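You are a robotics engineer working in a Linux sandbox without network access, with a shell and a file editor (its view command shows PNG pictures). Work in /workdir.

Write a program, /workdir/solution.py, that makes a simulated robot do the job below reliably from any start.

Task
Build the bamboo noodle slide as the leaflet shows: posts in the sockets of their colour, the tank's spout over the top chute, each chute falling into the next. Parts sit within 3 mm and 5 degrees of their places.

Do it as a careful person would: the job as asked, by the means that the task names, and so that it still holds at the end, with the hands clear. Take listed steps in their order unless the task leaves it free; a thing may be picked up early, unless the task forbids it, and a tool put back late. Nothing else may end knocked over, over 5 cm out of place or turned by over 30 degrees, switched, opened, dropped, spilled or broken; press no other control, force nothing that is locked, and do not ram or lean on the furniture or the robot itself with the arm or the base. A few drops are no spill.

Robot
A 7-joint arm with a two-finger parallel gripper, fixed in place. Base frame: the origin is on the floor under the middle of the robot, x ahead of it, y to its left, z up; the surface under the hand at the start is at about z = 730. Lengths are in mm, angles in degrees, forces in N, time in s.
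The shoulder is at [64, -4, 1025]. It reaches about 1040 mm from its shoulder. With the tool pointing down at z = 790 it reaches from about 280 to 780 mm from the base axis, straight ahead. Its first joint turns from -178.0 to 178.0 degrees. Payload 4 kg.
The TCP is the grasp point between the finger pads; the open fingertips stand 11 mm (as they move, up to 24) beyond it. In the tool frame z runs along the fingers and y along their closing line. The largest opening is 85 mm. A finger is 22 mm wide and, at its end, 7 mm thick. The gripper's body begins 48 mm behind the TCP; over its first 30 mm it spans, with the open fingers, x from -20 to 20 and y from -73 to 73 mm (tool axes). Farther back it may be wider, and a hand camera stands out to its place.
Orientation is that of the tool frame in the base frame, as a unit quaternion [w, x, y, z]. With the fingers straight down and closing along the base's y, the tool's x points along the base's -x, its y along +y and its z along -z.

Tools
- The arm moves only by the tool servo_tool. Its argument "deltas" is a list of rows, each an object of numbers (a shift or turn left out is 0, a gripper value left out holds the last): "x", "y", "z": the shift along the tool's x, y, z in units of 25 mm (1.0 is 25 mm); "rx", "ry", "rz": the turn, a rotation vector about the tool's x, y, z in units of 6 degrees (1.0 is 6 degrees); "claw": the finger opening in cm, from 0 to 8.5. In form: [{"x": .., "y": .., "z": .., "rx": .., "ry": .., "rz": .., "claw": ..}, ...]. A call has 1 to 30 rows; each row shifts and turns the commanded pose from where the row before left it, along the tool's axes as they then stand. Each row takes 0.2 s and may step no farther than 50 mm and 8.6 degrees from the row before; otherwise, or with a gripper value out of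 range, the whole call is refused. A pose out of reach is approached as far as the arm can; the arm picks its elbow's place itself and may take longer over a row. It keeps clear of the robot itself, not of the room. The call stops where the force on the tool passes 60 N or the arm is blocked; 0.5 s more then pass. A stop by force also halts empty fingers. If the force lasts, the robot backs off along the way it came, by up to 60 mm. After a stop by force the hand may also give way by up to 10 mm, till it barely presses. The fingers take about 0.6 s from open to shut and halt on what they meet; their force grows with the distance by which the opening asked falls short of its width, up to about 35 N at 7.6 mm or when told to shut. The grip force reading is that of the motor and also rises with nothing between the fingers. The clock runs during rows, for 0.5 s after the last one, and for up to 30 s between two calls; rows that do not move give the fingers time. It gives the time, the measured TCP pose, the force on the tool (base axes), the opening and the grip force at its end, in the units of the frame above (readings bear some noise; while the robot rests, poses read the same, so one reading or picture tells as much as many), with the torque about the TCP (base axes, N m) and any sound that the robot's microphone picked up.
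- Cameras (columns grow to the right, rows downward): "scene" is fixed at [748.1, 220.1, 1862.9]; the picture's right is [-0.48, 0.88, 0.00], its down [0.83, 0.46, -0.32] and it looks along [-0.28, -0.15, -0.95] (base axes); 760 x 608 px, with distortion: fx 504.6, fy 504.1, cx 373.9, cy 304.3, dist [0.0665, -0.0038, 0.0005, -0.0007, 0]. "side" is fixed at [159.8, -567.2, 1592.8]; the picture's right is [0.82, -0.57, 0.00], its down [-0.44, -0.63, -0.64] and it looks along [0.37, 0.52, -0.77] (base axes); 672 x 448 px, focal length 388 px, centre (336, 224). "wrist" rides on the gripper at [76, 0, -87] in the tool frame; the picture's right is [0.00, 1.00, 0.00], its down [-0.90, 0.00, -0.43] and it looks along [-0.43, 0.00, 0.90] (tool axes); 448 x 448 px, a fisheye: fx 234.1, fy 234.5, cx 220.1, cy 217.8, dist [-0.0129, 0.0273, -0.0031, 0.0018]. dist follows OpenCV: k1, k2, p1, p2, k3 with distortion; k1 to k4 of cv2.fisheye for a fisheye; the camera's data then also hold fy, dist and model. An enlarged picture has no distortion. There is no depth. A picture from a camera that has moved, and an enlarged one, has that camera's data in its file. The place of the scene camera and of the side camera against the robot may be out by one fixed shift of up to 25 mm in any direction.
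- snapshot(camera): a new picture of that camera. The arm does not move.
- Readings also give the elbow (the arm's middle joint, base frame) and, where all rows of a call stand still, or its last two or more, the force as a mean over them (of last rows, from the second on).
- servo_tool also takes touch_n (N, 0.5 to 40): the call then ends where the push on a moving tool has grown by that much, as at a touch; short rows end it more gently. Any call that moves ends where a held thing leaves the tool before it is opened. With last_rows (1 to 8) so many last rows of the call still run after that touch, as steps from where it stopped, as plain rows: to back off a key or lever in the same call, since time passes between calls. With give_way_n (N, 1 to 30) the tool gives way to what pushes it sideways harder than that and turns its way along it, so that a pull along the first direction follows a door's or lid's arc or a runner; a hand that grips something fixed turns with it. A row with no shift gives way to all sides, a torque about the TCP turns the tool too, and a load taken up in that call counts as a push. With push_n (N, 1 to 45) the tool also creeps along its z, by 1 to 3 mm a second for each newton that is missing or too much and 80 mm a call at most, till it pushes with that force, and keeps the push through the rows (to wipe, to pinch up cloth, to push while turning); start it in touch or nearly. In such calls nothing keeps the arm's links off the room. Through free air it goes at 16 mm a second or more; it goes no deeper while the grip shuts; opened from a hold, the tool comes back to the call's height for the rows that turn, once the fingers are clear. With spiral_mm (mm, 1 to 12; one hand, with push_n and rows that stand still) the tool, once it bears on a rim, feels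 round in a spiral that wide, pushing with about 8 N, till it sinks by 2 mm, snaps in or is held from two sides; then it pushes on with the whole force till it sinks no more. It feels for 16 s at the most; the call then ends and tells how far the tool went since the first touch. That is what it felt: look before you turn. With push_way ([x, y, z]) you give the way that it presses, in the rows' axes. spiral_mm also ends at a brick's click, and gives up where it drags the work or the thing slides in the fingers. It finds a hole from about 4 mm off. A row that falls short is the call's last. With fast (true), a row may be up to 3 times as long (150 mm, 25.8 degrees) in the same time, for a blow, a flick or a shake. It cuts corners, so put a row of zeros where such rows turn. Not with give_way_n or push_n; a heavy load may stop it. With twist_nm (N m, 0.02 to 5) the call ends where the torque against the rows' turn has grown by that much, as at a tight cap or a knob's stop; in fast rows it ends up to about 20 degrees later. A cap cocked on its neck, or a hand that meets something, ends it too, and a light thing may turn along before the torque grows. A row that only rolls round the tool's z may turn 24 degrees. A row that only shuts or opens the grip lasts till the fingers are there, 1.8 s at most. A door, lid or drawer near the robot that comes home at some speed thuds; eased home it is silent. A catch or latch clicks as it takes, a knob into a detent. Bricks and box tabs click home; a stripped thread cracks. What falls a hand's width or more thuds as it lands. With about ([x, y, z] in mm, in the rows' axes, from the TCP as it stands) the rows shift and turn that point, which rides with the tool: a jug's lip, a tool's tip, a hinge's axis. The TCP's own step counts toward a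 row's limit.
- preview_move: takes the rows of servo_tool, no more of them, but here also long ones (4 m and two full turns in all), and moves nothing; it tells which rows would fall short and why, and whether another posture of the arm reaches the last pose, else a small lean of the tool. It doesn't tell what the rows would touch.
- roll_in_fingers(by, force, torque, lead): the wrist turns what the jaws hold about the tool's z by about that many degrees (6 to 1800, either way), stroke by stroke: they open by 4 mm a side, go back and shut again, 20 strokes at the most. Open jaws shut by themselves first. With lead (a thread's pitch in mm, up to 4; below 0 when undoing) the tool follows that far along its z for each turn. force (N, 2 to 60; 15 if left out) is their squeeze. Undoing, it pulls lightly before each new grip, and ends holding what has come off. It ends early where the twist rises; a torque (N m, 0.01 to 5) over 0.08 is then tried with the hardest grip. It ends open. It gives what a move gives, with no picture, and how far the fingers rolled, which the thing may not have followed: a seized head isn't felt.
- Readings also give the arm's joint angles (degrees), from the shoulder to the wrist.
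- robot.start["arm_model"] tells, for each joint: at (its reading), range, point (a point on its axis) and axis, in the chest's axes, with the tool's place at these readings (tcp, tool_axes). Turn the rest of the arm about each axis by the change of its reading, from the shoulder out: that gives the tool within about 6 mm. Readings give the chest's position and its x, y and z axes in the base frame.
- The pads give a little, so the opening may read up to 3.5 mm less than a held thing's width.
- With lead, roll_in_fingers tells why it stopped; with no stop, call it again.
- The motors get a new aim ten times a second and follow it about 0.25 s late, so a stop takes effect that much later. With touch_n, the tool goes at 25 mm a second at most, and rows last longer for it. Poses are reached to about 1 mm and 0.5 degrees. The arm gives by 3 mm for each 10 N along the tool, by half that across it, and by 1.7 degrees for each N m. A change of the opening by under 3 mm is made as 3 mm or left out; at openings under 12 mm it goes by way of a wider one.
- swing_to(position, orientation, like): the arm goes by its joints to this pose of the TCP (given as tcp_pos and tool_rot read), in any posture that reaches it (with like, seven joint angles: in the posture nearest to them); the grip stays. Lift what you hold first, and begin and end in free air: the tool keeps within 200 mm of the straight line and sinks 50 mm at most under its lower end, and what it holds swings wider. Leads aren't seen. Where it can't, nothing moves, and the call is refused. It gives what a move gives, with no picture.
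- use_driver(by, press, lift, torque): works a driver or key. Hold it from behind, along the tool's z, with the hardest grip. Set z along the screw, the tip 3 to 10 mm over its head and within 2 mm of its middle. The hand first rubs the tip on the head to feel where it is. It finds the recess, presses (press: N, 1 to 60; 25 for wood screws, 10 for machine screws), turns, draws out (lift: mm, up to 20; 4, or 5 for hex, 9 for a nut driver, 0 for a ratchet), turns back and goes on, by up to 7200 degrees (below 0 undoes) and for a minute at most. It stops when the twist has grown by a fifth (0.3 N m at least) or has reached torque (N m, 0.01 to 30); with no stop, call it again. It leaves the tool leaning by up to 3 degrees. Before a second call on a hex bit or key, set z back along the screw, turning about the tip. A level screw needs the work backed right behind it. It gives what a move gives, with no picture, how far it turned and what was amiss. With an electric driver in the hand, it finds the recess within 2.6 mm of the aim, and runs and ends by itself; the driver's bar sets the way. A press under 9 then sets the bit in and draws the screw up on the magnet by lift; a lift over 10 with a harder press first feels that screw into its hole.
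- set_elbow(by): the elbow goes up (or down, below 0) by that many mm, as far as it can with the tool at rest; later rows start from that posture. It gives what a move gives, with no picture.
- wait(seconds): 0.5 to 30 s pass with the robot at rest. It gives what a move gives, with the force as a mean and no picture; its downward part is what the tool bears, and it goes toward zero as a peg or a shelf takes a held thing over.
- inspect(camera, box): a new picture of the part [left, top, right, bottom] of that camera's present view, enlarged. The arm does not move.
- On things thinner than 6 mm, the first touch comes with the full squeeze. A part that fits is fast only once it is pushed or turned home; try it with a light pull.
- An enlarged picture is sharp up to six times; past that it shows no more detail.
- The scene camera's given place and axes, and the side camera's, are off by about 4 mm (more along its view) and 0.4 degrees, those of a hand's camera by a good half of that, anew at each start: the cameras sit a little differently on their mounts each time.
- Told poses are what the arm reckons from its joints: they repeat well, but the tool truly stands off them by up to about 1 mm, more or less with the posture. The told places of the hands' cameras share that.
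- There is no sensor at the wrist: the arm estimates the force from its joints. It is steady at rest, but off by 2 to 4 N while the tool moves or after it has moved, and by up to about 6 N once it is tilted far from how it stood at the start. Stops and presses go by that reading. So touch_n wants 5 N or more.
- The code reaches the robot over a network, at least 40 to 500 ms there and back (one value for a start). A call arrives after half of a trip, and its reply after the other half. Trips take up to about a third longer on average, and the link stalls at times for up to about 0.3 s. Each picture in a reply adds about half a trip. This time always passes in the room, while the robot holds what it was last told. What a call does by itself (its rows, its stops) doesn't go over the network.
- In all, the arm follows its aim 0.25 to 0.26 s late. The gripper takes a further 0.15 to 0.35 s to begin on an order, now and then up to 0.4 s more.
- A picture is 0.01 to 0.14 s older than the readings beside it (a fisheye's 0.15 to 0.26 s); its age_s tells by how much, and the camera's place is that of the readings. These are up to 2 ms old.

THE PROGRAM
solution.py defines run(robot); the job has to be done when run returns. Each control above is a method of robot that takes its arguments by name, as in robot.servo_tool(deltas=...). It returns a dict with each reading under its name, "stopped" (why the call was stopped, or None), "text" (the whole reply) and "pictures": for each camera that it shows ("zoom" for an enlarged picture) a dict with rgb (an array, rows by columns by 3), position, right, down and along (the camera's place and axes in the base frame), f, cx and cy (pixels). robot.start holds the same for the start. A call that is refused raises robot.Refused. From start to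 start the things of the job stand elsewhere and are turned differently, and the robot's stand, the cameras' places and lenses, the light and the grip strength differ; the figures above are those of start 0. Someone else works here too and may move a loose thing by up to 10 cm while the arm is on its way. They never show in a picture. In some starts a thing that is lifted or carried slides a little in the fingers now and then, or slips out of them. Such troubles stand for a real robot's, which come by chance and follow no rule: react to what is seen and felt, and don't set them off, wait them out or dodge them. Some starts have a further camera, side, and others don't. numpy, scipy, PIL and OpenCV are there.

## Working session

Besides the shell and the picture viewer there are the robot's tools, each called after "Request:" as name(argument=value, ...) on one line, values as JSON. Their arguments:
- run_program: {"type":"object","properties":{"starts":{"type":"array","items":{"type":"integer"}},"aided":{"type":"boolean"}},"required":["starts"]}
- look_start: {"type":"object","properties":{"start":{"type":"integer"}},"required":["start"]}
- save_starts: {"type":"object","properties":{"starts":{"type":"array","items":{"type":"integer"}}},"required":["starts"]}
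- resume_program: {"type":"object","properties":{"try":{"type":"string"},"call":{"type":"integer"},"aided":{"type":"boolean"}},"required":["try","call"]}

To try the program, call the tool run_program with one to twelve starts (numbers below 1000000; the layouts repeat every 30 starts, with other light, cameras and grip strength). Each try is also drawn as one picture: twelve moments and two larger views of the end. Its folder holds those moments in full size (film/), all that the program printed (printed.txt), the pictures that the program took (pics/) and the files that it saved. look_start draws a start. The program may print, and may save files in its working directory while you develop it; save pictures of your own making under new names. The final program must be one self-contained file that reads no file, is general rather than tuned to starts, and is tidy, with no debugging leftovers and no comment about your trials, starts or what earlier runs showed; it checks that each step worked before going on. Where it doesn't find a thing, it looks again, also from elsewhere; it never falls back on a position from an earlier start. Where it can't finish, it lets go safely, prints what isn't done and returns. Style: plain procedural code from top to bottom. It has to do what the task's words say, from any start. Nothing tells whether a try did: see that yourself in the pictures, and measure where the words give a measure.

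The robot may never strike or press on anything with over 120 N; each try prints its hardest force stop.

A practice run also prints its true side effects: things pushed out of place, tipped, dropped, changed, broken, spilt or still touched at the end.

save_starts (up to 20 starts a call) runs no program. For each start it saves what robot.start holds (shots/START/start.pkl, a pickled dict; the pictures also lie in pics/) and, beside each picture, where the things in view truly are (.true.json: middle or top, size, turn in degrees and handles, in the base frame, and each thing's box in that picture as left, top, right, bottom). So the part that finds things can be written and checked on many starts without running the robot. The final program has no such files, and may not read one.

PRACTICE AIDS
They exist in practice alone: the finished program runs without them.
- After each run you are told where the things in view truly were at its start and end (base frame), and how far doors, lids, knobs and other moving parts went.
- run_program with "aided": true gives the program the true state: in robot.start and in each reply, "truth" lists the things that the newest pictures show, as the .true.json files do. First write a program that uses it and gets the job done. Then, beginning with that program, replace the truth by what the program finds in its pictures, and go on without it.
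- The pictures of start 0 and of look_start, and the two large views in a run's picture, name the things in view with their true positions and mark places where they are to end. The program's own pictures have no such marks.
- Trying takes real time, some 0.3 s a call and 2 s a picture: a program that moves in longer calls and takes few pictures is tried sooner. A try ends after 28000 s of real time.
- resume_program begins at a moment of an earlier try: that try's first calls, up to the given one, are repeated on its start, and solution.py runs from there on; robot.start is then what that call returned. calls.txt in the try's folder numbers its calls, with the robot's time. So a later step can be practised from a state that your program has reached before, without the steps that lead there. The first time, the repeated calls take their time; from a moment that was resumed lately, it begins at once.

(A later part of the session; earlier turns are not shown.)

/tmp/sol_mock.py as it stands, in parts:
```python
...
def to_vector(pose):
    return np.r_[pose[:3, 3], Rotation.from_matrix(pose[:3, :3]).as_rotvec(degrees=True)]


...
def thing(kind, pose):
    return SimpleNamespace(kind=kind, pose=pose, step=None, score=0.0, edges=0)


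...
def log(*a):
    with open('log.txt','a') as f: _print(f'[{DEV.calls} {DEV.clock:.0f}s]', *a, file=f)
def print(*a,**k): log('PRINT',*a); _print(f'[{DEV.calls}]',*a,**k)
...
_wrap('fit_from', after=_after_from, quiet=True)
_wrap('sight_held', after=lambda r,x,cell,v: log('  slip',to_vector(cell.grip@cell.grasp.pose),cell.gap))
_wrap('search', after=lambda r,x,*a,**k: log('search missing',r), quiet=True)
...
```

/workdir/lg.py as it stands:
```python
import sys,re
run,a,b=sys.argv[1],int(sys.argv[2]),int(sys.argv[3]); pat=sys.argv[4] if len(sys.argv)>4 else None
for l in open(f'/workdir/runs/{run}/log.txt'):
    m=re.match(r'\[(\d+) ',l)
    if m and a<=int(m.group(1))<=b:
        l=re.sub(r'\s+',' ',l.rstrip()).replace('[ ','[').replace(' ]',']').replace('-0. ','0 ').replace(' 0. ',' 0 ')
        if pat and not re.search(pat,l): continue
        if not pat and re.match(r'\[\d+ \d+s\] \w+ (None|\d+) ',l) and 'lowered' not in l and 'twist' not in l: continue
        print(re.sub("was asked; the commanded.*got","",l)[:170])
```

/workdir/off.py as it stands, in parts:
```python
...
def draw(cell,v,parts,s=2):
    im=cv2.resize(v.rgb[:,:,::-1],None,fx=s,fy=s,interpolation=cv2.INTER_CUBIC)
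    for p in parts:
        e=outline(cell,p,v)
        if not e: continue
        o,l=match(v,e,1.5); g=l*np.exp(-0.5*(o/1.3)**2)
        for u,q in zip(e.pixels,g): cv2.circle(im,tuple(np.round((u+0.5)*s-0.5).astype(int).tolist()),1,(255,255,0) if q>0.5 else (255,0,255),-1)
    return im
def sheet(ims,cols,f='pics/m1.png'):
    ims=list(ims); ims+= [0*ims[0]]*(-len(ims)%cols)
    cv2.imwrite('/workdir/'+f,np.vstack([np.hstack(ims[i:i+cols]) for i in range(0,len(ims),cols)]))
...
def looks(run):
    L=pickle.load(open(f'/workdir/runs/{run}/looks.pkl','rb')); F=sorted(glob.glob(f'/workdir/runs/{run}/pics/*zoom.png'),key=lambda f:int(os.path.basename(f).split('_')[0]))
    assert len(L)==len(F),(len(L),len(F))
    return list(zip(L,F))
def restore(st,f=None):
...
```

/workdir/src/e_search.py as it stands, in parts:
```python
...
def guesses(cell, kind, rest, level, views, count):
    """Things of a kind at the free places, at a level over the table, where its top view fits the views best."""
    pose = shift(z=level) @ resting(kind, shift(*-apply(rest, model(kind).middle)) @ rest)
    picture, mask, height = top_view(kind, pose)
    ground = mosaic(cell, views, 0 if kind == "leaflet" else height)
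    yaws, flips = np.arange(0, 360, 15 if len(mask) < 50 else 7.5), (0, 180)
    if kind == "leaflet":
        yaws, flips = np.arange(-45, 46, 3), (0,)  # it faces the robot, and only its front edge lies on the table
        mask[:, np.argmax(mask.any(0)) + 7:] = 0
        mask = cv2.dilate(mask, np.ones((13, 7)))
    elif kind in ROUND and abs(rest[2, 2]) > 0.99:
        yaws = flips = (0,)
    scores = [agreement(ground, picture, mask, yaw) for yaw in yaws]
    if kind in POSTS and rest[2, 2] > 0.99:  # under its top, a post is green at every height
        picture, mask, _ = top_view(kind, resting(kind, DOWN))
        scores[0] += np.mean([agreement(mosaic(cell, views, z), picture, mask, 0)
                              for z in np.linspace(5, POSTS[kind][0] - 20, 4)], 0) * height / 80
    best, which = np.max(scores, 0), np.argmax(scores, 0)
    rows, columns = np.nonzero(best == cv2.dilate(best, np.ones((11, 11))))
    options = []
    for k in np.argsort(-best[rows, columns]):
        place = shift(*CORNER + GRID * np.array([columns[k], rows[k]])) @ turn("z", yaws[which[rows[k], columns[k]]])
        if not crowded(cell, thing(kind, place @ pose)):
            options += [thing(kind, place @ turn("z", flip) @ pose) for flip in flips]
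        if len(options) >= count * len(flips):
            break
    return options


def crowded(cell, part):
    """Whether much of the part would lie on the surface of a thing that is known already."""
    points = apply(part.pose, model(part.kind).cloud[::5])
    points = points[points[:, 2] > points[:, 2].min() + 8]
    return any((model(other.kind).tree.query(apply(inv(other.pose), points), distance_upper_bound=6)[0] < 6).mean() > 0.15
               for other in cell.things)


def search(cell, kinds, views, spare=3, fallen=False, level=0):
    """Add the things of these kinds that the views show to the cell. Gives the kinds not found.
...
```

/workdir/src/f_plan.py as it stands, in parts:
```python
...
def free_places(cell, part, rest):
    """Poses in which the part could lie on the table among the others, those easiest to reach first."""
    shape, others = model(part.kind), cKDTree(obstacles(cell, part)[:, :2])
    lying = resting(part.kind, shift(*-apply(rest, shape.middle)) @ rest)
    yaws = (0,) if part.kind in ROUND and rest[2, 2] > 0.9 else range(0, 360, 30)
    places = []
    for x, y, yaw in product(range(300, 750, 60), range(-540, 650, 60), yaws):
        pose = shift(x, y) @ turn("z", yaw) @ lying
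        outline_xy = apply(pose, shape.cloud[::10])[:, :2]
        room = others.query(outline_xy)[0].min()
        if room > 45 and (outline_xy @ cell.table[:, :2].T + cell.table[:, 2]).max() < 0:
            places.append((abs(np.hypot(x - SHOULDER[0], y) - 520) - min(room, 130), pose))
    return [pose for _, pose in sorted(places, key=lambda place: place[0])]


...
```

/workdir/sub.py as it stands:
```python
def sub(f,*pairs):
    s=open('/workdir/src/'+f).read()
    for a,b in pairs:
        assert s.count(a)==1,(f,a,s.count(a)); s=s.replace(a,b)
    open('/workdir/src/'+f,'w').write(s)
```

```bash
cd /workdir; cat > t_f2.py <<'E'
from off import *
L=looks('016_start0')
S=[(st,f) for st,f in L if 890<st['calls']<957]
cell=restore(S[-1][0]); views=[restore(st,f)[1] for st,f in S]
search(cell,['cup'],views[:10],8,True); p=cell.things[-1]; print(p.score,p.edges)
sheet([draw(cell,v,[p],1.5) for v in (views[0],views[1])],2)
E
python t_f2.py
```

```text
0.5647599294337403 101
```

View /workdir/pics/m1.png

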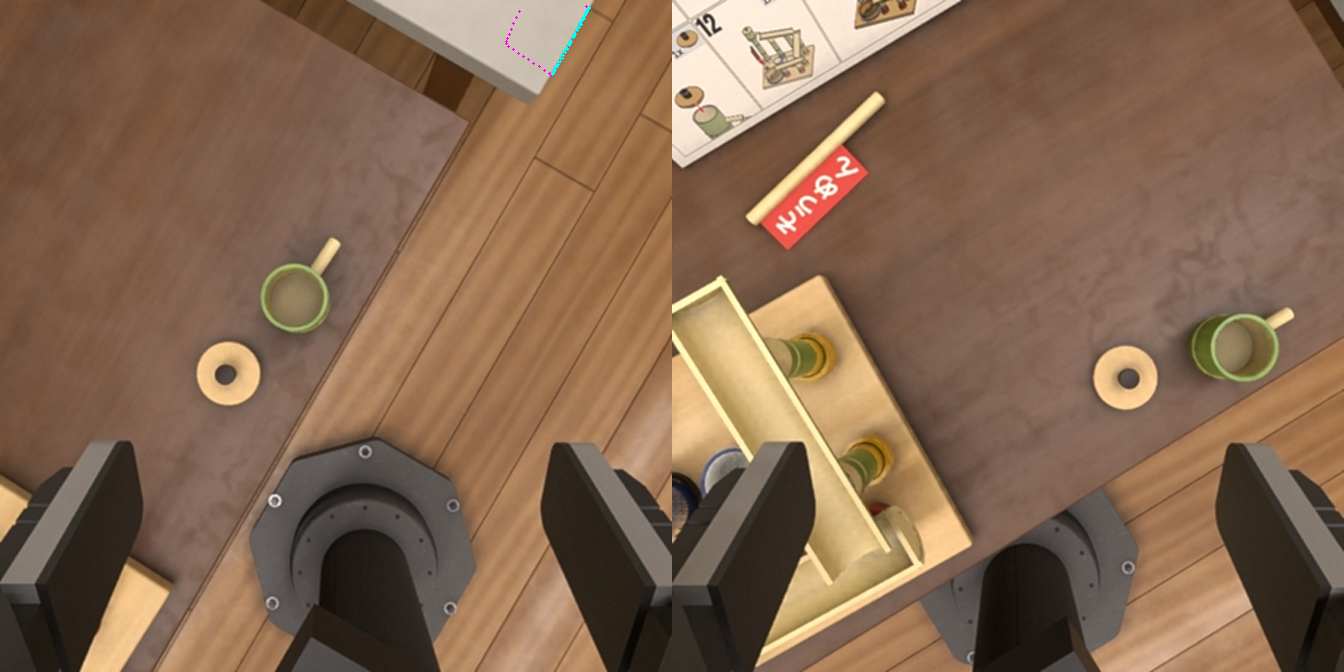

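```bash
cd /workdir; python - <<'E'
from sub import sub
sub('e_search.py',("""        if not crowded(cell, thing(kind, place @ pose)):
""","""        if beyond_table(cell, place[None, :2, 3]) < 120 and not crowded(cell, thing(kind, place @ pose)):
"""),
("""def crowded(cell, part):""","""def beyond_table(cell, points):
    \"\"\"How far the points lie outside the part of the table that is known.\"\"\"
    return 0 if cell.table is None else (points @ cell.table[:, :2].T + cell.table[:, 2]).max()


def crowded(cell, part):"""))
sub('f_plan.py',("(outline_xy @ cell.table[:, :2].T + cell.table[:, 2]).max() < 0","beyond_table(cell, outline_xy) < 0"))
s=open('src/dev_hooks.py').read()
s=s.replace("log('  slip',to_vector(cell.grip@cell.grasp.pose),cell.gap)","log('  slip',r,round(cell.held.score,2),to_vector(cell.grip@cell.grasp.pose)[[0,1,2,3,4]],cell.gap)")
open('src/dev_hooks.py','w').write(s)
E
./mk.sh hooks; cp solution.py /tmp/sol_mock.py; time python mock.py 014_start0 2>&1 | tail -20
```

```text
MOCK: hand hits -0.8 [348.07 -45.51 790.17] 216
MOCK: hand hits -0.2 [352.04  54.38 791.88] 251
MOCK: hand hits -1.7 [352.04  54.38 790.38] 251
[696] The noodle slide is built.
end 697 735 [('cup', 0.1), ('cup', 0.1), ('tub', 0.0), ('sieve', 0.0), ('red', 0.1), ('red', 0.1), ('chute', 0.1), ('yellow', 0.0), ('yellow', 0.0), ('chute', 0.1), ('white', 0.0), ('blue', 0.0), ('blue', 0.1), ('chute', 0.1), ('tank', 0.1), ('lid', 0.1), ('flag', 0.7)]
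real	1m41.378s
user	1m41.815s
sys	0m0.643s
```

Request:
run_program(starts=[0,1,2,3,4,5,6,7])

```text
start 0: the program ran to its end; ended at 2203 s after 1247 calls; force stops 0; side effects: none; picture: runs/017_start0/film.png
truly, at the start (base frame, mm): noodle slide board middle [432.0, 54.0, 752.0], turned -92.0 degrees; short bamboo post middle [310.0, 262.0, 758.0], turned 85.0 degrees; short bamboo post middle [444.0, 610.0, 758.0], turned 174.0 degrees; medium bamboo post middle [462.0, 343.0, 784.0], turned -69.0 degrees; medium bamboo post middle [558.0, 532.0, 784.0], turned -162.0 degrees; long bamboo post middle [390.0, 323.0, 808.0], turned -7.0 degrees; long bamboo post middle [620.0, 525.0, 808.0], turned 1.0 degrees; tank bamboo post middle [373.0, 422.0, 836.0], turned -95.0 degrees; bamboo chute middle [766.0, 374.0, 758.0], turned -45.0 degrees; bamboo chute middle [592.0, 389.0, 758.0], turned 90.0 degrees; bamboo chute middle [711.0, 214.0, 758.0], turned -9.0 degrees; bamboo water tank middle [321.0, -398.0, 760.0], turned -93.0 degrees; tank lid middle [343.0, -295.0, 744.0], turned 170.0 degrees; catch tub middle [368.0, -185.0, 751.0], turned -90.0 degrees; bamboo sieve middle [490.0, -199.0, 746.0], turned -94.0 degrees; dipping cup middle [492.0, -313.0, 754.0], turned 36.0 degrees
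truly, at the end (base frame, mm): noodle slide board middle [432.0, 54.0, 752.0], turned -92.0 degrees; short bamboo post middle [348.0, -45.0, 778.0], turned 8.0 degrees; short bamboo post middle [352.0, 55.0, 778.0], turned 83.0 degrees; medium bamboo post middle [502.0, -74.0, 803.0], turned -122.0 degrees; medium bamboo post middle [402.0, -70.0, 803.0], turned 18.0 degrees; long bamboo post middle [531.0, 85.0, 828.0], turned -7.0 degrees; long bamboo post middle [527.0, -15.0, 828.0], turned 163.0 degrees; tank bamboo post middle [535.0, 177.0, 856.0], turned -119.0 degrees; bamboo chute middle [760.0, 172.0, 750.0], turned 13.0 degrees; bamboo chute middle [453.0, -72.0, 873.0], turned 178.0 degrees; bamboo chute middle [350.0, 4.0, 823.0], turned 88.0 degrees; bamboo water tank middle [321.0, -398.0, 760.0], turned -93.0 degrees; tank lid middle [343.0, -295.0, 744.0], turned 170.0 degrees; catch tub middle [360.0, 136.0, 771.0], turned -33.0 degrees; bamboo sieve middle [360.0, 136.0, 781.0], turned -38.0 degrees; dipping cup middle [441.0, 13.0, 774.0], turned 101.0 degrees
[430] Looking again, since the chute doesn't go in.
[646] Looking again, since the chute has slipped out.
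[711] Looking again, since no chute is to be seen.
[743] Looking again, since the chute can't be brought to its place.
[774] Looking again, since the chute can't be brought to its place.
[805] Looking again, since the chute can't be brought to its place.
[836] Looking again, since the chute can't be brought to its place.
[867] Looking again, since the chute can't be brought to its place.
[898] Looking again, since the chute can't be brought to its place.
[930] Looking again, since the chute can't be brought to its place.
[962] Looking again, since the chute can't be brought to its place.
[993] Looking again, since the chute can't be brought to its place.
[1025] Looking again, since the chute can't be brought to its place.
[1056] Looking again, since the chute can't be brought to its place.
[1088] Looking again, since the chute can't be brought to its place.
[1120] Looking again, since the chute can't be brought to its place.
[1152] Looking again, since the chute can't be brought to its place.
[1184] Looking again, since the chute can't be brought to its place.
[1215] Looking again, since the chute can't be brought to its place.
[1247] Looking again, since the chute can't be brought to its place.
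[1247] Not done: chute (step 14), tank (step 15), lid (step 16), flag (step 17)

start 1: the program ran to its end; ended at 1738 s after 1042 calls; force stops 0; side effects: none; picture: runs/017_start1/film.png
truly, at the start (base frame, mm): noodle slide board middle [468.0, 180.0, 752.0], turned -90.0 degrees; short bamboo post middle [399.0, 389.0, 758.0], turned 42.0 degrees; short bamboo post middle [343.0, 453.0, 758.0], turned -44.0 degrees; medium bamboo post middle [291.0, 322.0, 784.0], turned -57.0 degrees; medium bamboo post middle [406.0, 459.0, 784.0], turned -48.0 degrees; long bamboo post middle [464.0, 691.0, 808.0], turned 81.0 degrees; long bamboo post middle [686.0, 530.0, 808.0], turned -121.0 degrees; tank bamboo post middle [397.0, 543.0, 836.0], turned -158.0 degrees; bamboo chute middle [497.0, 477.0, 758.0], turned -94.0 degrees; bamboo chute middle [587.0, 482.0, 758.0], turned -84.0 degrees; bamboo chute middle [772.0, 314.0, 758.0], turned 61.0 degrees; bamboo water tank middle [342.0, -303.0, 760.0], turned -111.0 degrees; tank lid middle [445.0, -280.0, 744.0], turned -10.0 degrees; catch tub middle [318.0, -100.0, 751.0], turned 36.0 degrees; bamboo sieve middle [488.0, -81.0, 746.0], turned -97.0 degrees; dipping cup middle [518.0, -195.0, 754.0], turned -168.0 degrees
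truly, at the end (base frame, mm): noodle slide board middle [468.0, 180.0, 752.0], turned -90.0 degrees; short bamboo post middle [388.0, 78.0, 778.0], turned 6.0 degrees; short bamboo post middle [388.0, 178.0, 778.0], turned 47.0 degrees; medium bamboo post middle [543.0, 55.0, 803.0], turned -115.0 degrees; medium bamboo post middle [443.0, 55.0, 803.0], turned -95.0 degrees; long bamboo post middle [566.0, 115.0, 828.0], turned -96.0 degrees; long bamboo post middle [566.0, 215.0, 828.0], turned -115.0 degrees; tank bamboo post middle [566.0, 307.0, 856.0], turned 180.0 degrees; bamboo chute middle [494.0, 55.0, 873.0], turned 180.0 degrees; bamboo chute middle [388.0, 127.0, 823.0], turned 90.0 degrees; bamboo chute middle [566.0, 166.0, 923.0], turned -90.0 degrees; bamboo water tank middle [567.0, 290.0, 980.0], turned -89.0 degrees; tank lid middle [567.0, 307.0, 1017.0], turned 49.0 degrees; catch tub middle [393.0, 259.0, 771.0], turned 87.0 degrees; bamboo sieve middle [393.0, 258.0, 781.0], turned -44.0 degrees; dipping cup middle [479.0, 140.0, 774.0], turned -117.0 degrees
[94] Looking again, since the cup isn't where it was.
[180] Looking again, since the tub has slid in the fingers.
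[265] Looking again, since the grip on the sieve is wrong.
[584] Looking again, since the blue has slid in the fingers.
[669] Looking again, since the blue has slipped out.
[929] Looking again, since the flag isn't where it was.
[1042] The noodle slide is built.

start 2: the program ran to its end; ended at 1380 s after 903 calls; force stops 0; side effects: none; picture: runs/017_start2/film.png
truly, at the start (base frame, mm): noodle slide board middle [468.0, 130.0, 752.0], turned -90.0 degrees; short bamboo post middle [297.0, 327.0, 758.0], turned -6.0 degrees; short bamboo post middle [628.0, 401.0, 758.0], turned 178.0 degrees; medium bamboo post middle [303.0, 566.0, 784.0], turned 151.0 degrees; medium bamboo post middle [335.0, 391.0, 784.0], turned 3.0 degrees; long bamboo post middle [668.0, 336.0, 808.0], turned -176.0 degrees; long bamboo post middle [412.0, 376.0, 808.0], turned 51.0 degrees; tank bamboo post middle [401.0, 532.0, 836.0], turned -78.0 degrees; bamboo chute middle [484.0, 433.0, 758.0], turned -91.0 degrees; bamboo chute middle [537.0, 600.0, 758.0], turned 177.0 degrees; bamboo chute middle [689.0, 467.0, 758.0], turned -176.0 degrees; bamboo water tank middle [311.0, -261.0, 760.0], turned -108.0 degrees; tank lid middle [488.0, -293.0, 744.0], turned 4.0 degrees; catch tub middle [384.0, -135.0, 751.0], turned -91.0 degrees; bamboo sieve middle [518.0, -133.0, 746.0], turned -89.0 degrees; dipping cup middle [457.0, -410.0, 754.0], turned 51.0 degrees
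truly, at the end (base frame, mm): noodle slide board middle [468.0, 130.0, 752.0], turned -90.0 degrees; short bamboo post middle [388.0, 28.0, 778.0], turned -101.0 degrees; short bamboo post middle [388.0, 128.0, 778.0], turned 151.0 degrees; medium bamboo post middle [543.0, 5.0, 803.0], turned 77.0 degrees; medium bamboo post middle [443.0, 5.0, 803.0], turned -30.0 degrees; long bamboo post middle [566.0, 65.0, 828.0], turned 125.0 degrees; long bamboo post middle [566.0, 165.0, 828.0], turned 50.0 degrees; tank bamboo post middle [566.0, 257.0, 856.0], turned -110.0 degrees; bamboo chute middle [388.0, 77.0, 823.0], turned 90.0 degrees; bamboo chute middle [566.0, 116.0, 923.0], turned -90.0 degrees; bamboo chute middle [494.0, 5.0, 873.0], turned -180.0 degrees; bamboo water tank middle [567.0, 240.0, 980.0], turned -90.0 degrees; tank lid middle [567.0, 257.0, 1017.0], turned 65.0 degrees; catch tub middle [394.0, 209.0, 771.0], turned -7.0 degrees; bamboo sieve middle [394.0, 210.0, 781.0], turned -36.0 degrees; dipping cup middle [492.0, 175.0, 774.0], turned 117.0 degrees
[178] Looking again, since the grip on the sieve is wrong.
[229] Looking again, since the grip on the sieve is wrong.
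[310] Looking again, since the grip on the sieve is wrong.
[903] The noodle slide is built.

start 3: the program ran to its end; ended at 1914 s after 991 calls; force stops 0; side effects: none; picture: runs/017_start3/film.png
truly, at the start (base frame, mm): noodle slide board middle [468.0, 180.0, 752.0], turned -90.0 degrees; short bamboo post middle [451.0, 642.0, 758.0], turned -56.0 degrees; short bamboo post middle [314.0, 649.0, 758.0], turned 168.0 degrees; medium bamboo post middle [381.0, 473.0, 784.0], turned -46.0 degrees; medium bamboo post middle [563.0, 663.0, 784.0], turned -33.0 degrees; long bamboo post middle [412.0, 410.0, 808.0], turned -164.0 degrees; long bamboo post middle [347.0, 403.0, 808.0], turned -78.0 degrees; tank bamboo post middle [395.0, 532.0, 836.0], turned -59.0 degrees; bamboo chute middle [483.0, 486.0, 758.0], turned -93.0 degrees; bamboo chute middle [550.0, 496.0, 758.0], turned -90.0 degrees; bamboo chute middle [772.0, 396.0, 758.0], turned 41.0 degrees; bamboo water tank middle [460.0, -366.0, 760.0], turned 140.0 degrees; tank lid middle [582.0, -334.0, 744.0], turned -40.0 degrees; catch tub middle [364.0, -71.0, 751.0], turned 148.0 degrees; bamboo sieve middle [508.0, -75.0, 746.0], turned -6.0 degrees; dipping cup middle [564.0, -222.0, 754.0], turned -28.0 degrees
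truly, at the end (base frame, mm): noodle slide board middle [468.0, 180.0, 752.0], turned -90.0 degrees; short bamboo post middle [388.0, 178.0, 778.0], turned 88.0 degrees; short bamboo post middle [388.0, 78.0, 778.0], turned 115.0 degrees; medium bamboo post middle [543.0, 55.0, 804.0], turned 31.0 degrees; medium bamboo post middle [631.0, 671.0, 745.0], turned -78.0 degrees; long bamboo post middle [412.0, 410.0, 808.0], turned -164.0 degrees; long bamboo post middle [347.0, 403.0, 808.0], turned -78.0 degrees; tank bamboo post middle [395.0, 532.0, 836.0], turned -59.0 degrees; bamboo chute middle [483.0, 486.0, 758.0], turned -93.0 degrees; bamboo chute middle [550.0, 496.0, 758.0], turned -90.0 degrees; bamboo chute middle [388.0, 126.0, 823.0], turned 90.0 degrees; bamboo water tank middle [460.0, -366.0, 760.0], turned 140.0 degrees; tank lid middle [582.0, -334.0, 744.0], turned -40.0 degrees; catch tub middle [393.0, 259.0, 771.0], turned -77.0 degrees; bamboo sieve middle [393.0, 257.0, 781.0], turned 23.0 degrees; dipping cup middle [493.0, 225.0, 774.0], turned 30.0 degrees
[75] Looking again, since the cup has slid in the fingers.
[373] Looking again, since the yellow has slid in the fingers.
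[424] Looking again, since the yellow has slipped out.
[493] Looking again, since the yellow can't be brought to its place.
[525] Looking again, since the yellow can't be brought to its place.
[556] Looking again, since the yellow can't be brought to its place.
[587] Looking again, since the yellow can't be brought to its place.
[618] Looking again, since the yellow can't be brought to its place.
[649] Looking again, since the yellow can't be brought to its place.
[681] Looking again, since the yellow can't be brought to its place.
[712] Looking again, since the yellow can't be brought to its place.
[743] Looking again, since the yellow can't be brought to its place.
[774] Looking again, since the yellow can't be brought to its place.
[805] Looking again, since the yellow can't be brought to its place.
[836] Looking again, since the yellow can't be brought to its place.
[867] Looking again, since the yellow can't be brought to its place.
[898] Looking again, since the yellow can't be brought to its place.
[929] Looking again, since the yellow can't be brought to its place.
[960] Looking again, since the yellow can't be brought to its place.
[991] Looking again, since the yellow can't be brought to its place.
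[991] Not done: yellow (step 9), chute (step 10), white (step 11), blue (step 12), blue (step 13), chute (step 14), tank (step 15), lid (step 16), flag (step 17)

start 4: the program ran to its end; ended at 1525 s after 822 calls; force stops 0; side effects: none; picture: runs/017_start4/film.png
truly, at the start (base frame, mm): noodle slide board middle [496.0, 94.0, 752.0], turned -92.0 degrees; short bamboo post middle [303.0, 129.0, 758.0], turned 44.0 degrees; short bamboo post middle [344.0, 406.0, 758.0], turned 11.0 degrees; medium bamboo post middle [630.0, 556.0, 784.0], turned -112.0 degrees; medium bamboo post middle [426.0, 576.0, 784.0], turned 129.0 degrees; long bamboo post middle [354.0, 328.0, 808.0], turned -100.0 degrees; long bamboo post middle [361.0, 630.0, 808.0], turned 20.0 degrees; tank bamboo post middle [304.0, 264.0, 836.0], turned 158.0 degrees; bamboo chute middle [444.0, 404.0, 758.0], turned -78.0 degrees; bamboo chute middle [539.0, 398.0, 758.0], turned -96.0 degrees; bamboo chute middle [796.0, 368.0, 758.0], turned -164.0 degrees; bamboo water tank middle [326.0, -340.0, 760.0], turned 101.0 degrees; tank lid middle [640.0, -443.0, 744.0], turned 10.0 degrees; catch tub middle [351.0, -190.0, 751.0], turned 179.0 degrees; bamboo sieve middle [514.0, -177.0, 746.0], turned -99.0 degrees; dipping cup middle [512.0, -302.0, 754.0], turned -111.0 degrees
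truly, at the end (base frame, mm): noodle slide board middle [496.0, 93.0, 752.0], turned -92.0 degrees; short bamboo post middle [412.0, -5.0, 778.0], turned 8.0 degrees; short bamboo post middle [415.0, 95.0, 778.0], turned 98.0 degrees; medium bamboo post middle [466.0, -31.0, 803.0], turned -33.0 degrees; medium bamboo post middle [566.0, -35.0, 803.0], turned 43.0 degrees; long bamboo post middle [595.0, 125.0, 828.0], turned -122.0 degrees; long bamboo post middle [591.0, 25.0, 828.0], turned 129.0 degrees; tank bamboo post middle [599.0, 217.0, 856.0], turned 143.0 degrees; bamboo chute middle [517.0, -33.0, 873.0], turned 178.0 degrees; bamboo chute middle [413.0, 44.0, 823.0], turned 88.0 degrees; bamboo chute middle [593.0, 76.0, 923.0], turned -92.0 degrees; bamboo water tank middle [598.0, 200.0, 980.0], turned -92.0 degrees; tank lid middle [600.0, 217.0, 1017.0], turned 83.0 degrees; catch tub middle [423.0, 175.0, 771.0], turned -93.0 degrees; bamboo sieve middle [424.0, 175.0, 781.0], turned -58.0 degrees; dipping cup middle [522.0, 137.0, 774.0], turned -63.0 degrees
[194] Looking again, since the red isn't where it was.
[297] Looking again, since the red doesn't sit right.
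[822] The noodle slide is built.

start 5: the program ran to its end; ended at 2538 s after 1224 calls; force stops 0; side effects: none; picture: runs/017_start5/film.png
truly, at the start (base frame, mm): noodle slide board middle [558.0, 106.0, 752.0], turned -89.0 degrees; short bamboo post middle [384.0, 216.0, 758.0], turned 171.0 degrees; short bamboo post middle [414.0, 340.0, 758.0], turned -57.0 degrees; medium bamboo post middle [436.0, 397.0, 784.0], turned -84.0 degrees; medium bamboo post middle [680.0, 569.0, 784.0], turned -173.0 degrees; long bamboo post middle [422.0, 472.0, 808.0], turned -9.0 degrees; long bamboo post middle [498.0, 416.0, 808.0], turned -78.0 degrees; tank bamboo post middle [510.0, 330.0, 836.0], turned 101.0 degrees; bamboo chute middle [573.0, 396.0, 758.0], turned -90.0 degrees; bamboo chute middle [650.0, 396.0, 758.0], turned -90.0 degrees; bamboo chute middle [902.0, 288.0, 758.0], turned -2.0 degrees; bamboo water tank middle [409.0, -341.0, 760.0], turned 79.0 degrees; tank lid middle [499.0, -437.0, 744.0], turned -55.0 degrees; catch tub middle [458.0, -166.0, 751.0], turned -90.0 degrees; bamboo sieve middle [590.0, -159.0, 746.0], turned -111.0 degrees; dipping cup middle [666.0, -327.0, 754.0], turned 87.0 degrees
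truly, at the end (base frame, mm): noodle slide board middle [558.0, 106.0, 752.0], turned -89.0 degrees; short bamboo post middle [481.0, 2.0, 778.0], turned 170.0 degrees; short bamboo post middle [478.0, 102.0, 778.0], turned -82.0 degrees; medium bamboo post middle [637.0, -17.0, 803.0], turned -125.0 degrees; medium bamboo post middle [537.0, -19.0, 803.0], turned -38.0 degrees; long bamboo post middle [656.0, 144.0, 828.0], turned -14.0 degrees; long bamboo post middle [658.0, 44.0, 828.0], turned -24.0 degrees; tank bamboo post middle [653.0, 236.0, 856.0], turned 86.0 degrees; bamboo chute middle [588.0, -18.0, 873.0], turned -179.0 degrees; bamboo chute middle [479.0, 51.0, 823.0], turned 91.0 degrees; bamboo chute middle [657.0, 95.0, 923.0], turned -89.0 degrees; bamboo water tank middle [654.0, 219.0, 980.0], turned -88.0 degrees; tank lid middle [653.0, 237.0, 1017.0], turned -113.0 degrees; catch tub middle [481.0, 183.0, 771.0], turned -56.0 degrees; bamboo sieve middle [482.0, 183.0, 781.0], turned -65.0 degrees; dipping cup middle [581.0, 152.0, 774.0], turned 132.0 degrees
[630] Looking again, since the flag isn't where it was put.
[663] Looking again, since the flag can't be brought to its place.
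[694] Looking again, since the flag can't be brought to its place.
[726] Looking again, since the flag can't be brought to its place.
[757] Looking again, since the flag can't be brought to its place.
[788] Looking again, since the flag can't be brought to its place.
[820] Looking again, since the flag can't be brought to its place.
[851] Looking again, since the flag can't be brought to its place.
[882] Looking again, since the flag can't be brought to its place.
[913] Looking again, since the flag can't be brought to its place.
[944] Looking again, since the flag can't be brought to its place.
[975] Looking again, since the flag can't be brought to its place.
[1006] Looking again, since the flag can't be brought to its place.
[1037] Looking again, since the flag can't be brought to its place.
[1068] Looking again, since the flag can't be brought to its place.
[1099] Looking again, since the flag can't be brought to its place.
[1130] Looking again, since the flag can't be brought to its place.
[1161] Looking again, since the flag can't be brought to its place.
[1192] Looking again, since the flag can't be brought to its place.
[1224] Looking again, since the flag can't be brought to its place.
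[1224] Not done: flag (step 17)

start 6: the program ran to its end; ended at 1497 s after 764 calls; force stops 0; side effects: none; picture: runs/017_start6/film.png
truly, at the start (base frame, mm): noodle slide board middle [485.0, -45.0, 752.0], turned -86.0 degrees; short bamboo post middle [298.0, 24.0, 758.0], turned -164.0 degrees; short bamboo post middle [315.0, 236.0, 758.0], turned 134.0 degrees; medium bamboo post middle [452.0, 265.0, 784.0], turned 118.0 degrees; medium bamboo post middle [395.0, 168.0, 784.0], turned -51.0 degrees; long bamboo post middle [710.0, 163.0, 808.0], turned -2.0 degrees; long bamboo post middle [448.0, 390.0, 808.0], turned -16.0 degrees; tank bamboo post middle [512.0, 432.0, 836.0], turned 72.0 degrees; bamboo chute middle [779.0, 302.0, 758.0], turned 12.0 degrees; bamboo chute middle [538.0, 276.0, 758.0], turned -83.0 degrees; bamboo chute middle [720.0, 11.0, 758.0], turned 65.0 degrees; bamboo water tank middle [432.0, -483.0, 760.0], turned -165.0 degrees; tank lid middle [298.0, -451.0, 744.0], turned 41.0 degrees; catch tub middle [350.0, -587.0, 751.0], turned 177.0 degrees; bamboo sieve middle [418.0, -366.0, 746.0], turned -83.0 degrees; dipping cup middle [544.0, -439.0, 754.0], turned 15.0 degrees
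truly, at the end (base frame, mm): noodle slide board middle [484.0, -46.0, 752.0], turned -86.0 degrees; short bamboo post middle [405.0, -54.0, 778.0], turned 108.0 degrees; short bamboo post middle [411.0, -154.0, 778.0], turned 68.0 degrees; medium bamboo post middle [467.0, -173.0, 803.0], turned 94.0 degrees; medium bamboo post middle [567.0, -167.0, 803.0], turned -89.0 degrees; long bamboo post middle [586.0, -105.0, 828.0], turned -98.0 degrees; long bamboo post middle [580.0, -5.0, 828.0], turned -103.0 degrees; tank bamboo post middle [574.0, 87.0, 856.0], turned 24.0 degrees; bamboo chute middle [583.0, -53.0, 923.0], turned -86.0 degrees; bamboo chute middle [518.0, -169.0, 873.0], turned -176.0 degrees; bamboo chute middle [408.0, -105.0, 823.0], turned 94.0 degrees; bamboo water tank middle [576.0, 70.0, 980.0], turned -87.0 degrees; tank lid middle [575.0, 86.0, 1017.0], turned 103.0 degrees; catch tub middle [405.0, 28.0, 771.0], turned -104.0 degrees; bamboo sieve middle [406.0, 27.0, 781.0], turned -35.0 degrees; dipping cup middle [505.0, 0.0, 774.0], turned 46.0 degrees
[764] The noodle slide is built.

start 7: the program ran to its end; ended at 2238 s after 1225 calls; force stops 0; side effects: none; picture: runs/017_start7/film.png
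truly, at the start (base frame, mm): noodle slide board middle [525.0, 25.0, 752.0], turned 176.0 degrees; short bamboo post middle [300.0, 219.0, 758.0], turned 175.0 degrees; short bamboo post middle [317.0, 135.0, 758.0], turned 27.0 degrees; medium bamboo post middle [358.0, 228.0, 784.0], turned -130.0 degrees; medium bamboo post middle [450.0, 237.0, 784.0], turned 139.0 degrees; long bamboo post middle [730.0, 225.0, 808.0], turned 82.0 degrees; long bamboo post middle [408.0, 524.0, 808.0], turned 23.0 degrees; tank bamboo post middle [322.0, 283.0, 836.0], turned 169.0 degrees; bamboo chute middle [478.0, 386.0, 758.0], turned -93.0 degrees; bamboo chute middle [556.0, 363.0, 758.0], turned -90.0 degrees; bamboo chute middle [654.0, 368.0, 758.0], turned -112.0 degrees; bamboo water tank middle [450.0, -435.0, 760.0], turned -104.0 degrees; tank lid middle [363.0, -344.0, 744.0], turned -10.0 degrees; catch tub middle [386.0, -233.0, 751.0], turned -84.0 degrees; bamboo sieve middle [527.0, -232.0, 746.0], turned -1.0 degrees; dipping cup middle [581.0, -475.0, 754.0], turned -6.0 degrees
truly, at the end (base frame, mm): noodle slide board middle [525.0, 25.0, 752.0], turned 176.0 degrees; short bamboo post middle [528.0, 105.0, 778.0], turned 155.0 degrees; short bamboo post middle [429.0, 111.0, 778.0], turned -5.0 degrees; medium bamboo post middle [402.0, 58.0, 803.0], turned -77.0 degrees; medium bamboo post middle [396.0, -42.0, 803.0], turned 105.0 degrees; long bamboo post middle [455.0, -69.0, 828.0], turned -60.0 degrees; long bamboo post middle [554.0, -75.0, 828.0], turned -71.0 degrees; tank bamboo post middle [646.0, -81.0, 856.0], turned 112.0 degrees; bamboo chute middle [506.0, -72.0, 923.0], turned 176.0 degrees; bamboo chute middle [399.0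, 7.0, 873.0], turned 87.0 degrees; bamboo chute middle [478.0, 108.0, 823.0], turned -4.0 degrees; bamboo water tank middle [629.0, -80.0, 980.0], turned 176.0 degrees; tank lid middle [645.0, -82.0, 1017.0], turned 32.0 degrees; catch tub middle [609.0, 95.0, 771.0], turned -40.0 degrees; bamboo sieve middle [609.0, 96.0, 781.0], turned 54.0 degrees; dipping cup middle [485.0, 16.0, 774.0], turned 15.0 degrees
[94] Looking again, since the cup isn't where it was.
[684] Looking again, since the flag has slid in the fingers.
[738] Looking again, since the flag has slid in the fingers.
[792] Looking again, since the flag has slid in the fingers.
[846] Looking again, since the flag has slid in the fingers.
[900] Looking again, since the flag has slid in the fingers.
[954] Looking again, since the flag has slid in the fingers.
[1008] Looking again, since the flag has slid in the fingers.
[1114] Looking again, since the flag isn't where it was.
[1225] The noodle slide is built.
```

```bash
cd /workdir; for s in 0 1 2 3 4 5 6 7; do echo "== $s"; python lg.py 017_start$s 0 3000 'slip False|SOUND|left the|slid|slipped|SPIRAL|END' | cut -c1-130; done
```

```text
== 0
[321 524s] SPIRAL clock: 523.8 | tcp_pos: [502.1, -74.7, 832.6] [1.5, 0.3, 0.0] [502.1, -74.7, 832.6]
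[392 648s] SPIRAL clock: 648.1 | tcp_pos: [452.3, -74.2, 899.8] [1.0, -1.5, 4.6] [452.3, -74.2, 899.8]
[404 680s] SPIRAL clock: 679.6 | tcp_pos: [453.0, -73.9, 899.1] [0.7, 0.2, 7.6] [453.0, -73.9, 899.1]
[416 720s] SPIRAL clock: 719.9 | tcp_pos: [452.0, -74.3, 897.4] [1.8, 0.5, 7.6] [452.0, -74.3, 897.4]
[428 766s] SPIRAL clock: 765.5 | tcp_pos: [452.5, -73.2, 897.1] [1.4, 0.7, 7.6] [452.5, -73.2, 897.1]
[636 1170s] slip False 0.45 [17.45 -0.13 5.57 0.02 6.09] 44.0
[645 1216s] stop servo_tool stopped in row 13: the held thing left the tool; [0.6, 1.6, -1.3] [527.7, 52.3, 941.1]
[646 1217s] PRINT Looking again, since the chute has slipped out.
[648 1221s] SOUND heard: thud, thud
[1247 2203s] END real 2611
== 1
[81 184s] SPIRAL clock: 184.3 | tcp_pos: [496.3, 225.5, 784.7] [-3.1, 1.7, 6.1] [496.3, 225.5, 784.7]
[173 308s] slip False 0.62 [-3.51 -1.63 0.23 0.17 -0.48] 5.3
[180 322s] PRINT Looking again, since the tub has slid in the fingers.
[263 441s] stop servo_tool stopped in row 1: the held thing left the tool; [-1.0, -0.1, 0.8] [474.3, -125.0, 779.6]
[577 917s] slip False 0.33 [-3.14 -0.17 4.64 0.07 0.51] 30.0
[584 931s] PRINT Looking again, since the blue has slid in the fingers.
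[668 1070s] stop servo_tool stopped in row 8: the held thing left the tool; [-2.0, -2.9, 1.9] [408.3, 616.0, 1135.4]
[668 1070s] SOUND heard: thud
[669 1072s] PRINT Looking again, since the blue has slipped out.
[905 1545s] SPIRAL clock: 1545.1 | tcp_pos: [470.1, 313.7, 825.9] [-0.2, -3.1, 6.8] [470.1, 313.7, 825.9]
[1042 1738s] PRINT The noodle slide is built.
[1042 1738s] END real 2026
== 2
[404 612s] SPIRAL clock: 611.8 | tcp_pos: [389.0, 28.8, 797.9] [-1.3, -1.2, 0.0] [389.0, 28.8, 797.9]
[510 770s] SPIRAL clock: 770.1 | tcp_pos: [545.1, 6.2, 834.4] [-1.1, -0.6, 1.7] [545.1, 6.2, 834.4]
[903 1380s] PRINT The noodle slide is built.
[903 1380s] END real 1519
== 3
[68 165s] slip False 0.33 [0.57 0.02 18.43 -0.02 -0.39] 52.9
[75 179s] PRINT Looking again, since the cup has slid in the fingers.
[271 534s] SPIRAL clock: 534.5 | tcp_pos: [389.8, 77.6, 796.1] [-0.4, -1.2, 3.2] [389.8, 77.6, 796.1]
[297 588s] slip False 0.61 [0.22 0.06 8.18 0.01 -0.53] 29.7
[366 714s] slip False 0.59 [-13.1 -0.05 31.47 0.09 0.13] 29.7
[373 730s] PRINT Looking again, since the yellow has slid in the fingers.
[423 819s] stop servo_tool stopped in row 5: the held thing left the tool; [-0.7, -1.2, -1.0] [546.4, 641.6, 960.6]
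[424 821s] PRINT Looking again, since the yellow has slipped out.
[991 1913s] END real 1880
== 4
[394 731s] SPIRAL clock: 730.7 | tcp_pos: [561.5, -33.0, 832.0] [0.2, -5.2, 6.2] [561.5, -33.0, 832.0]
[654 1245s] slip False 0.37 [-1.56 0.01 2.56 0 -3.69] 17.6
[822 1524s] PRINT The noodle slide is built.
[822 1524s] END real 1808
== 5
[249 467s] SPIRAL clock: 466.9 | tcp_pos: [478.9, 104.1, 793.4] [-0.4, 0.5, 2.0] [478.9, 104.1, 793.4]
[609 1128s] slip False 0.45 [0.89 0.03 5.42 -0.02 -1.12] 12.0
[612 1135s] slip False 0.47 [8.71 0.11 12.83 -0.02 -16.21] 12.0
[1224 2537s] END real 4936
== 6
[219 452s] SPIRAL clock: 451.6 | tcp_pos: [410.4, -153.8, 793.4] [-0.7, 1.2, 1.4] [410.4, -153.8, 793.4]
[764 1497s] PRINT The noodle slide is built.
[764 1497s] END real 1656
== 7
[321 540s] SPIRAL clock: 539.6 | tcp_pos: [529.1, 105.4, 793.2] [1.1, -0.2, -0.1] [529.1, 105.4, 793.2]
[677 1170s] slip False 0.44 [-5.5 -0.07 16.1 0.03 -1.08] 12.1
[684 1185s] PRINT Looking again, since the flag has slid in the fingers.
[731 1282s] slip False 0.6 [-0.79 -0.26 4.54 0.04 -3.35] 11.7
[738 1297s] PRINT Looking again, since the flag has slid in the fingers.
[785 1394s] slip False 0.57 [-0.89 -0.24 3.96 0.04 -3.1] 12.1
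[792 1408s] PRINT Looking again, since the flag has slid in the fingers.
[839 1505s] slip False 0.6 [-0.65 -0.27 3.72 0.05 -3.69] 11.7
[846 1521s] PRINT Looking again, since the flag has slid in the fingers.
[893 1616s] slip False 0.66 [-0.54 -0.26 5.07 0.04 -4.] 11.7
[900 1632s] PRINT Looking again, since the flag has slid in the fingers.
[947 1726s] slip False 0.57 [-1.3 -0.27 4.41 0.04 -3.59] 11.7
[954 1741s] PRINT Looking again, since the flag has slid in the fingers.
[1001 1838s] slip False 0.64 [-1.57 -0.25 3.87 0.04 -3.56] 11.7
[1008 1852s] PRINT Looking again, since the flag has slid in the fingers.
[1101 2062s] SPIRAL clock: 2061.9 | tcp_pos: [645.0, 21.6, 805.7] [6.8, -8.0, 6.1] [645.0, 21.6, 805.7]
[1225 2237s] PRINT The noodle slide is built.
[1225 2237s] END real 2568
```

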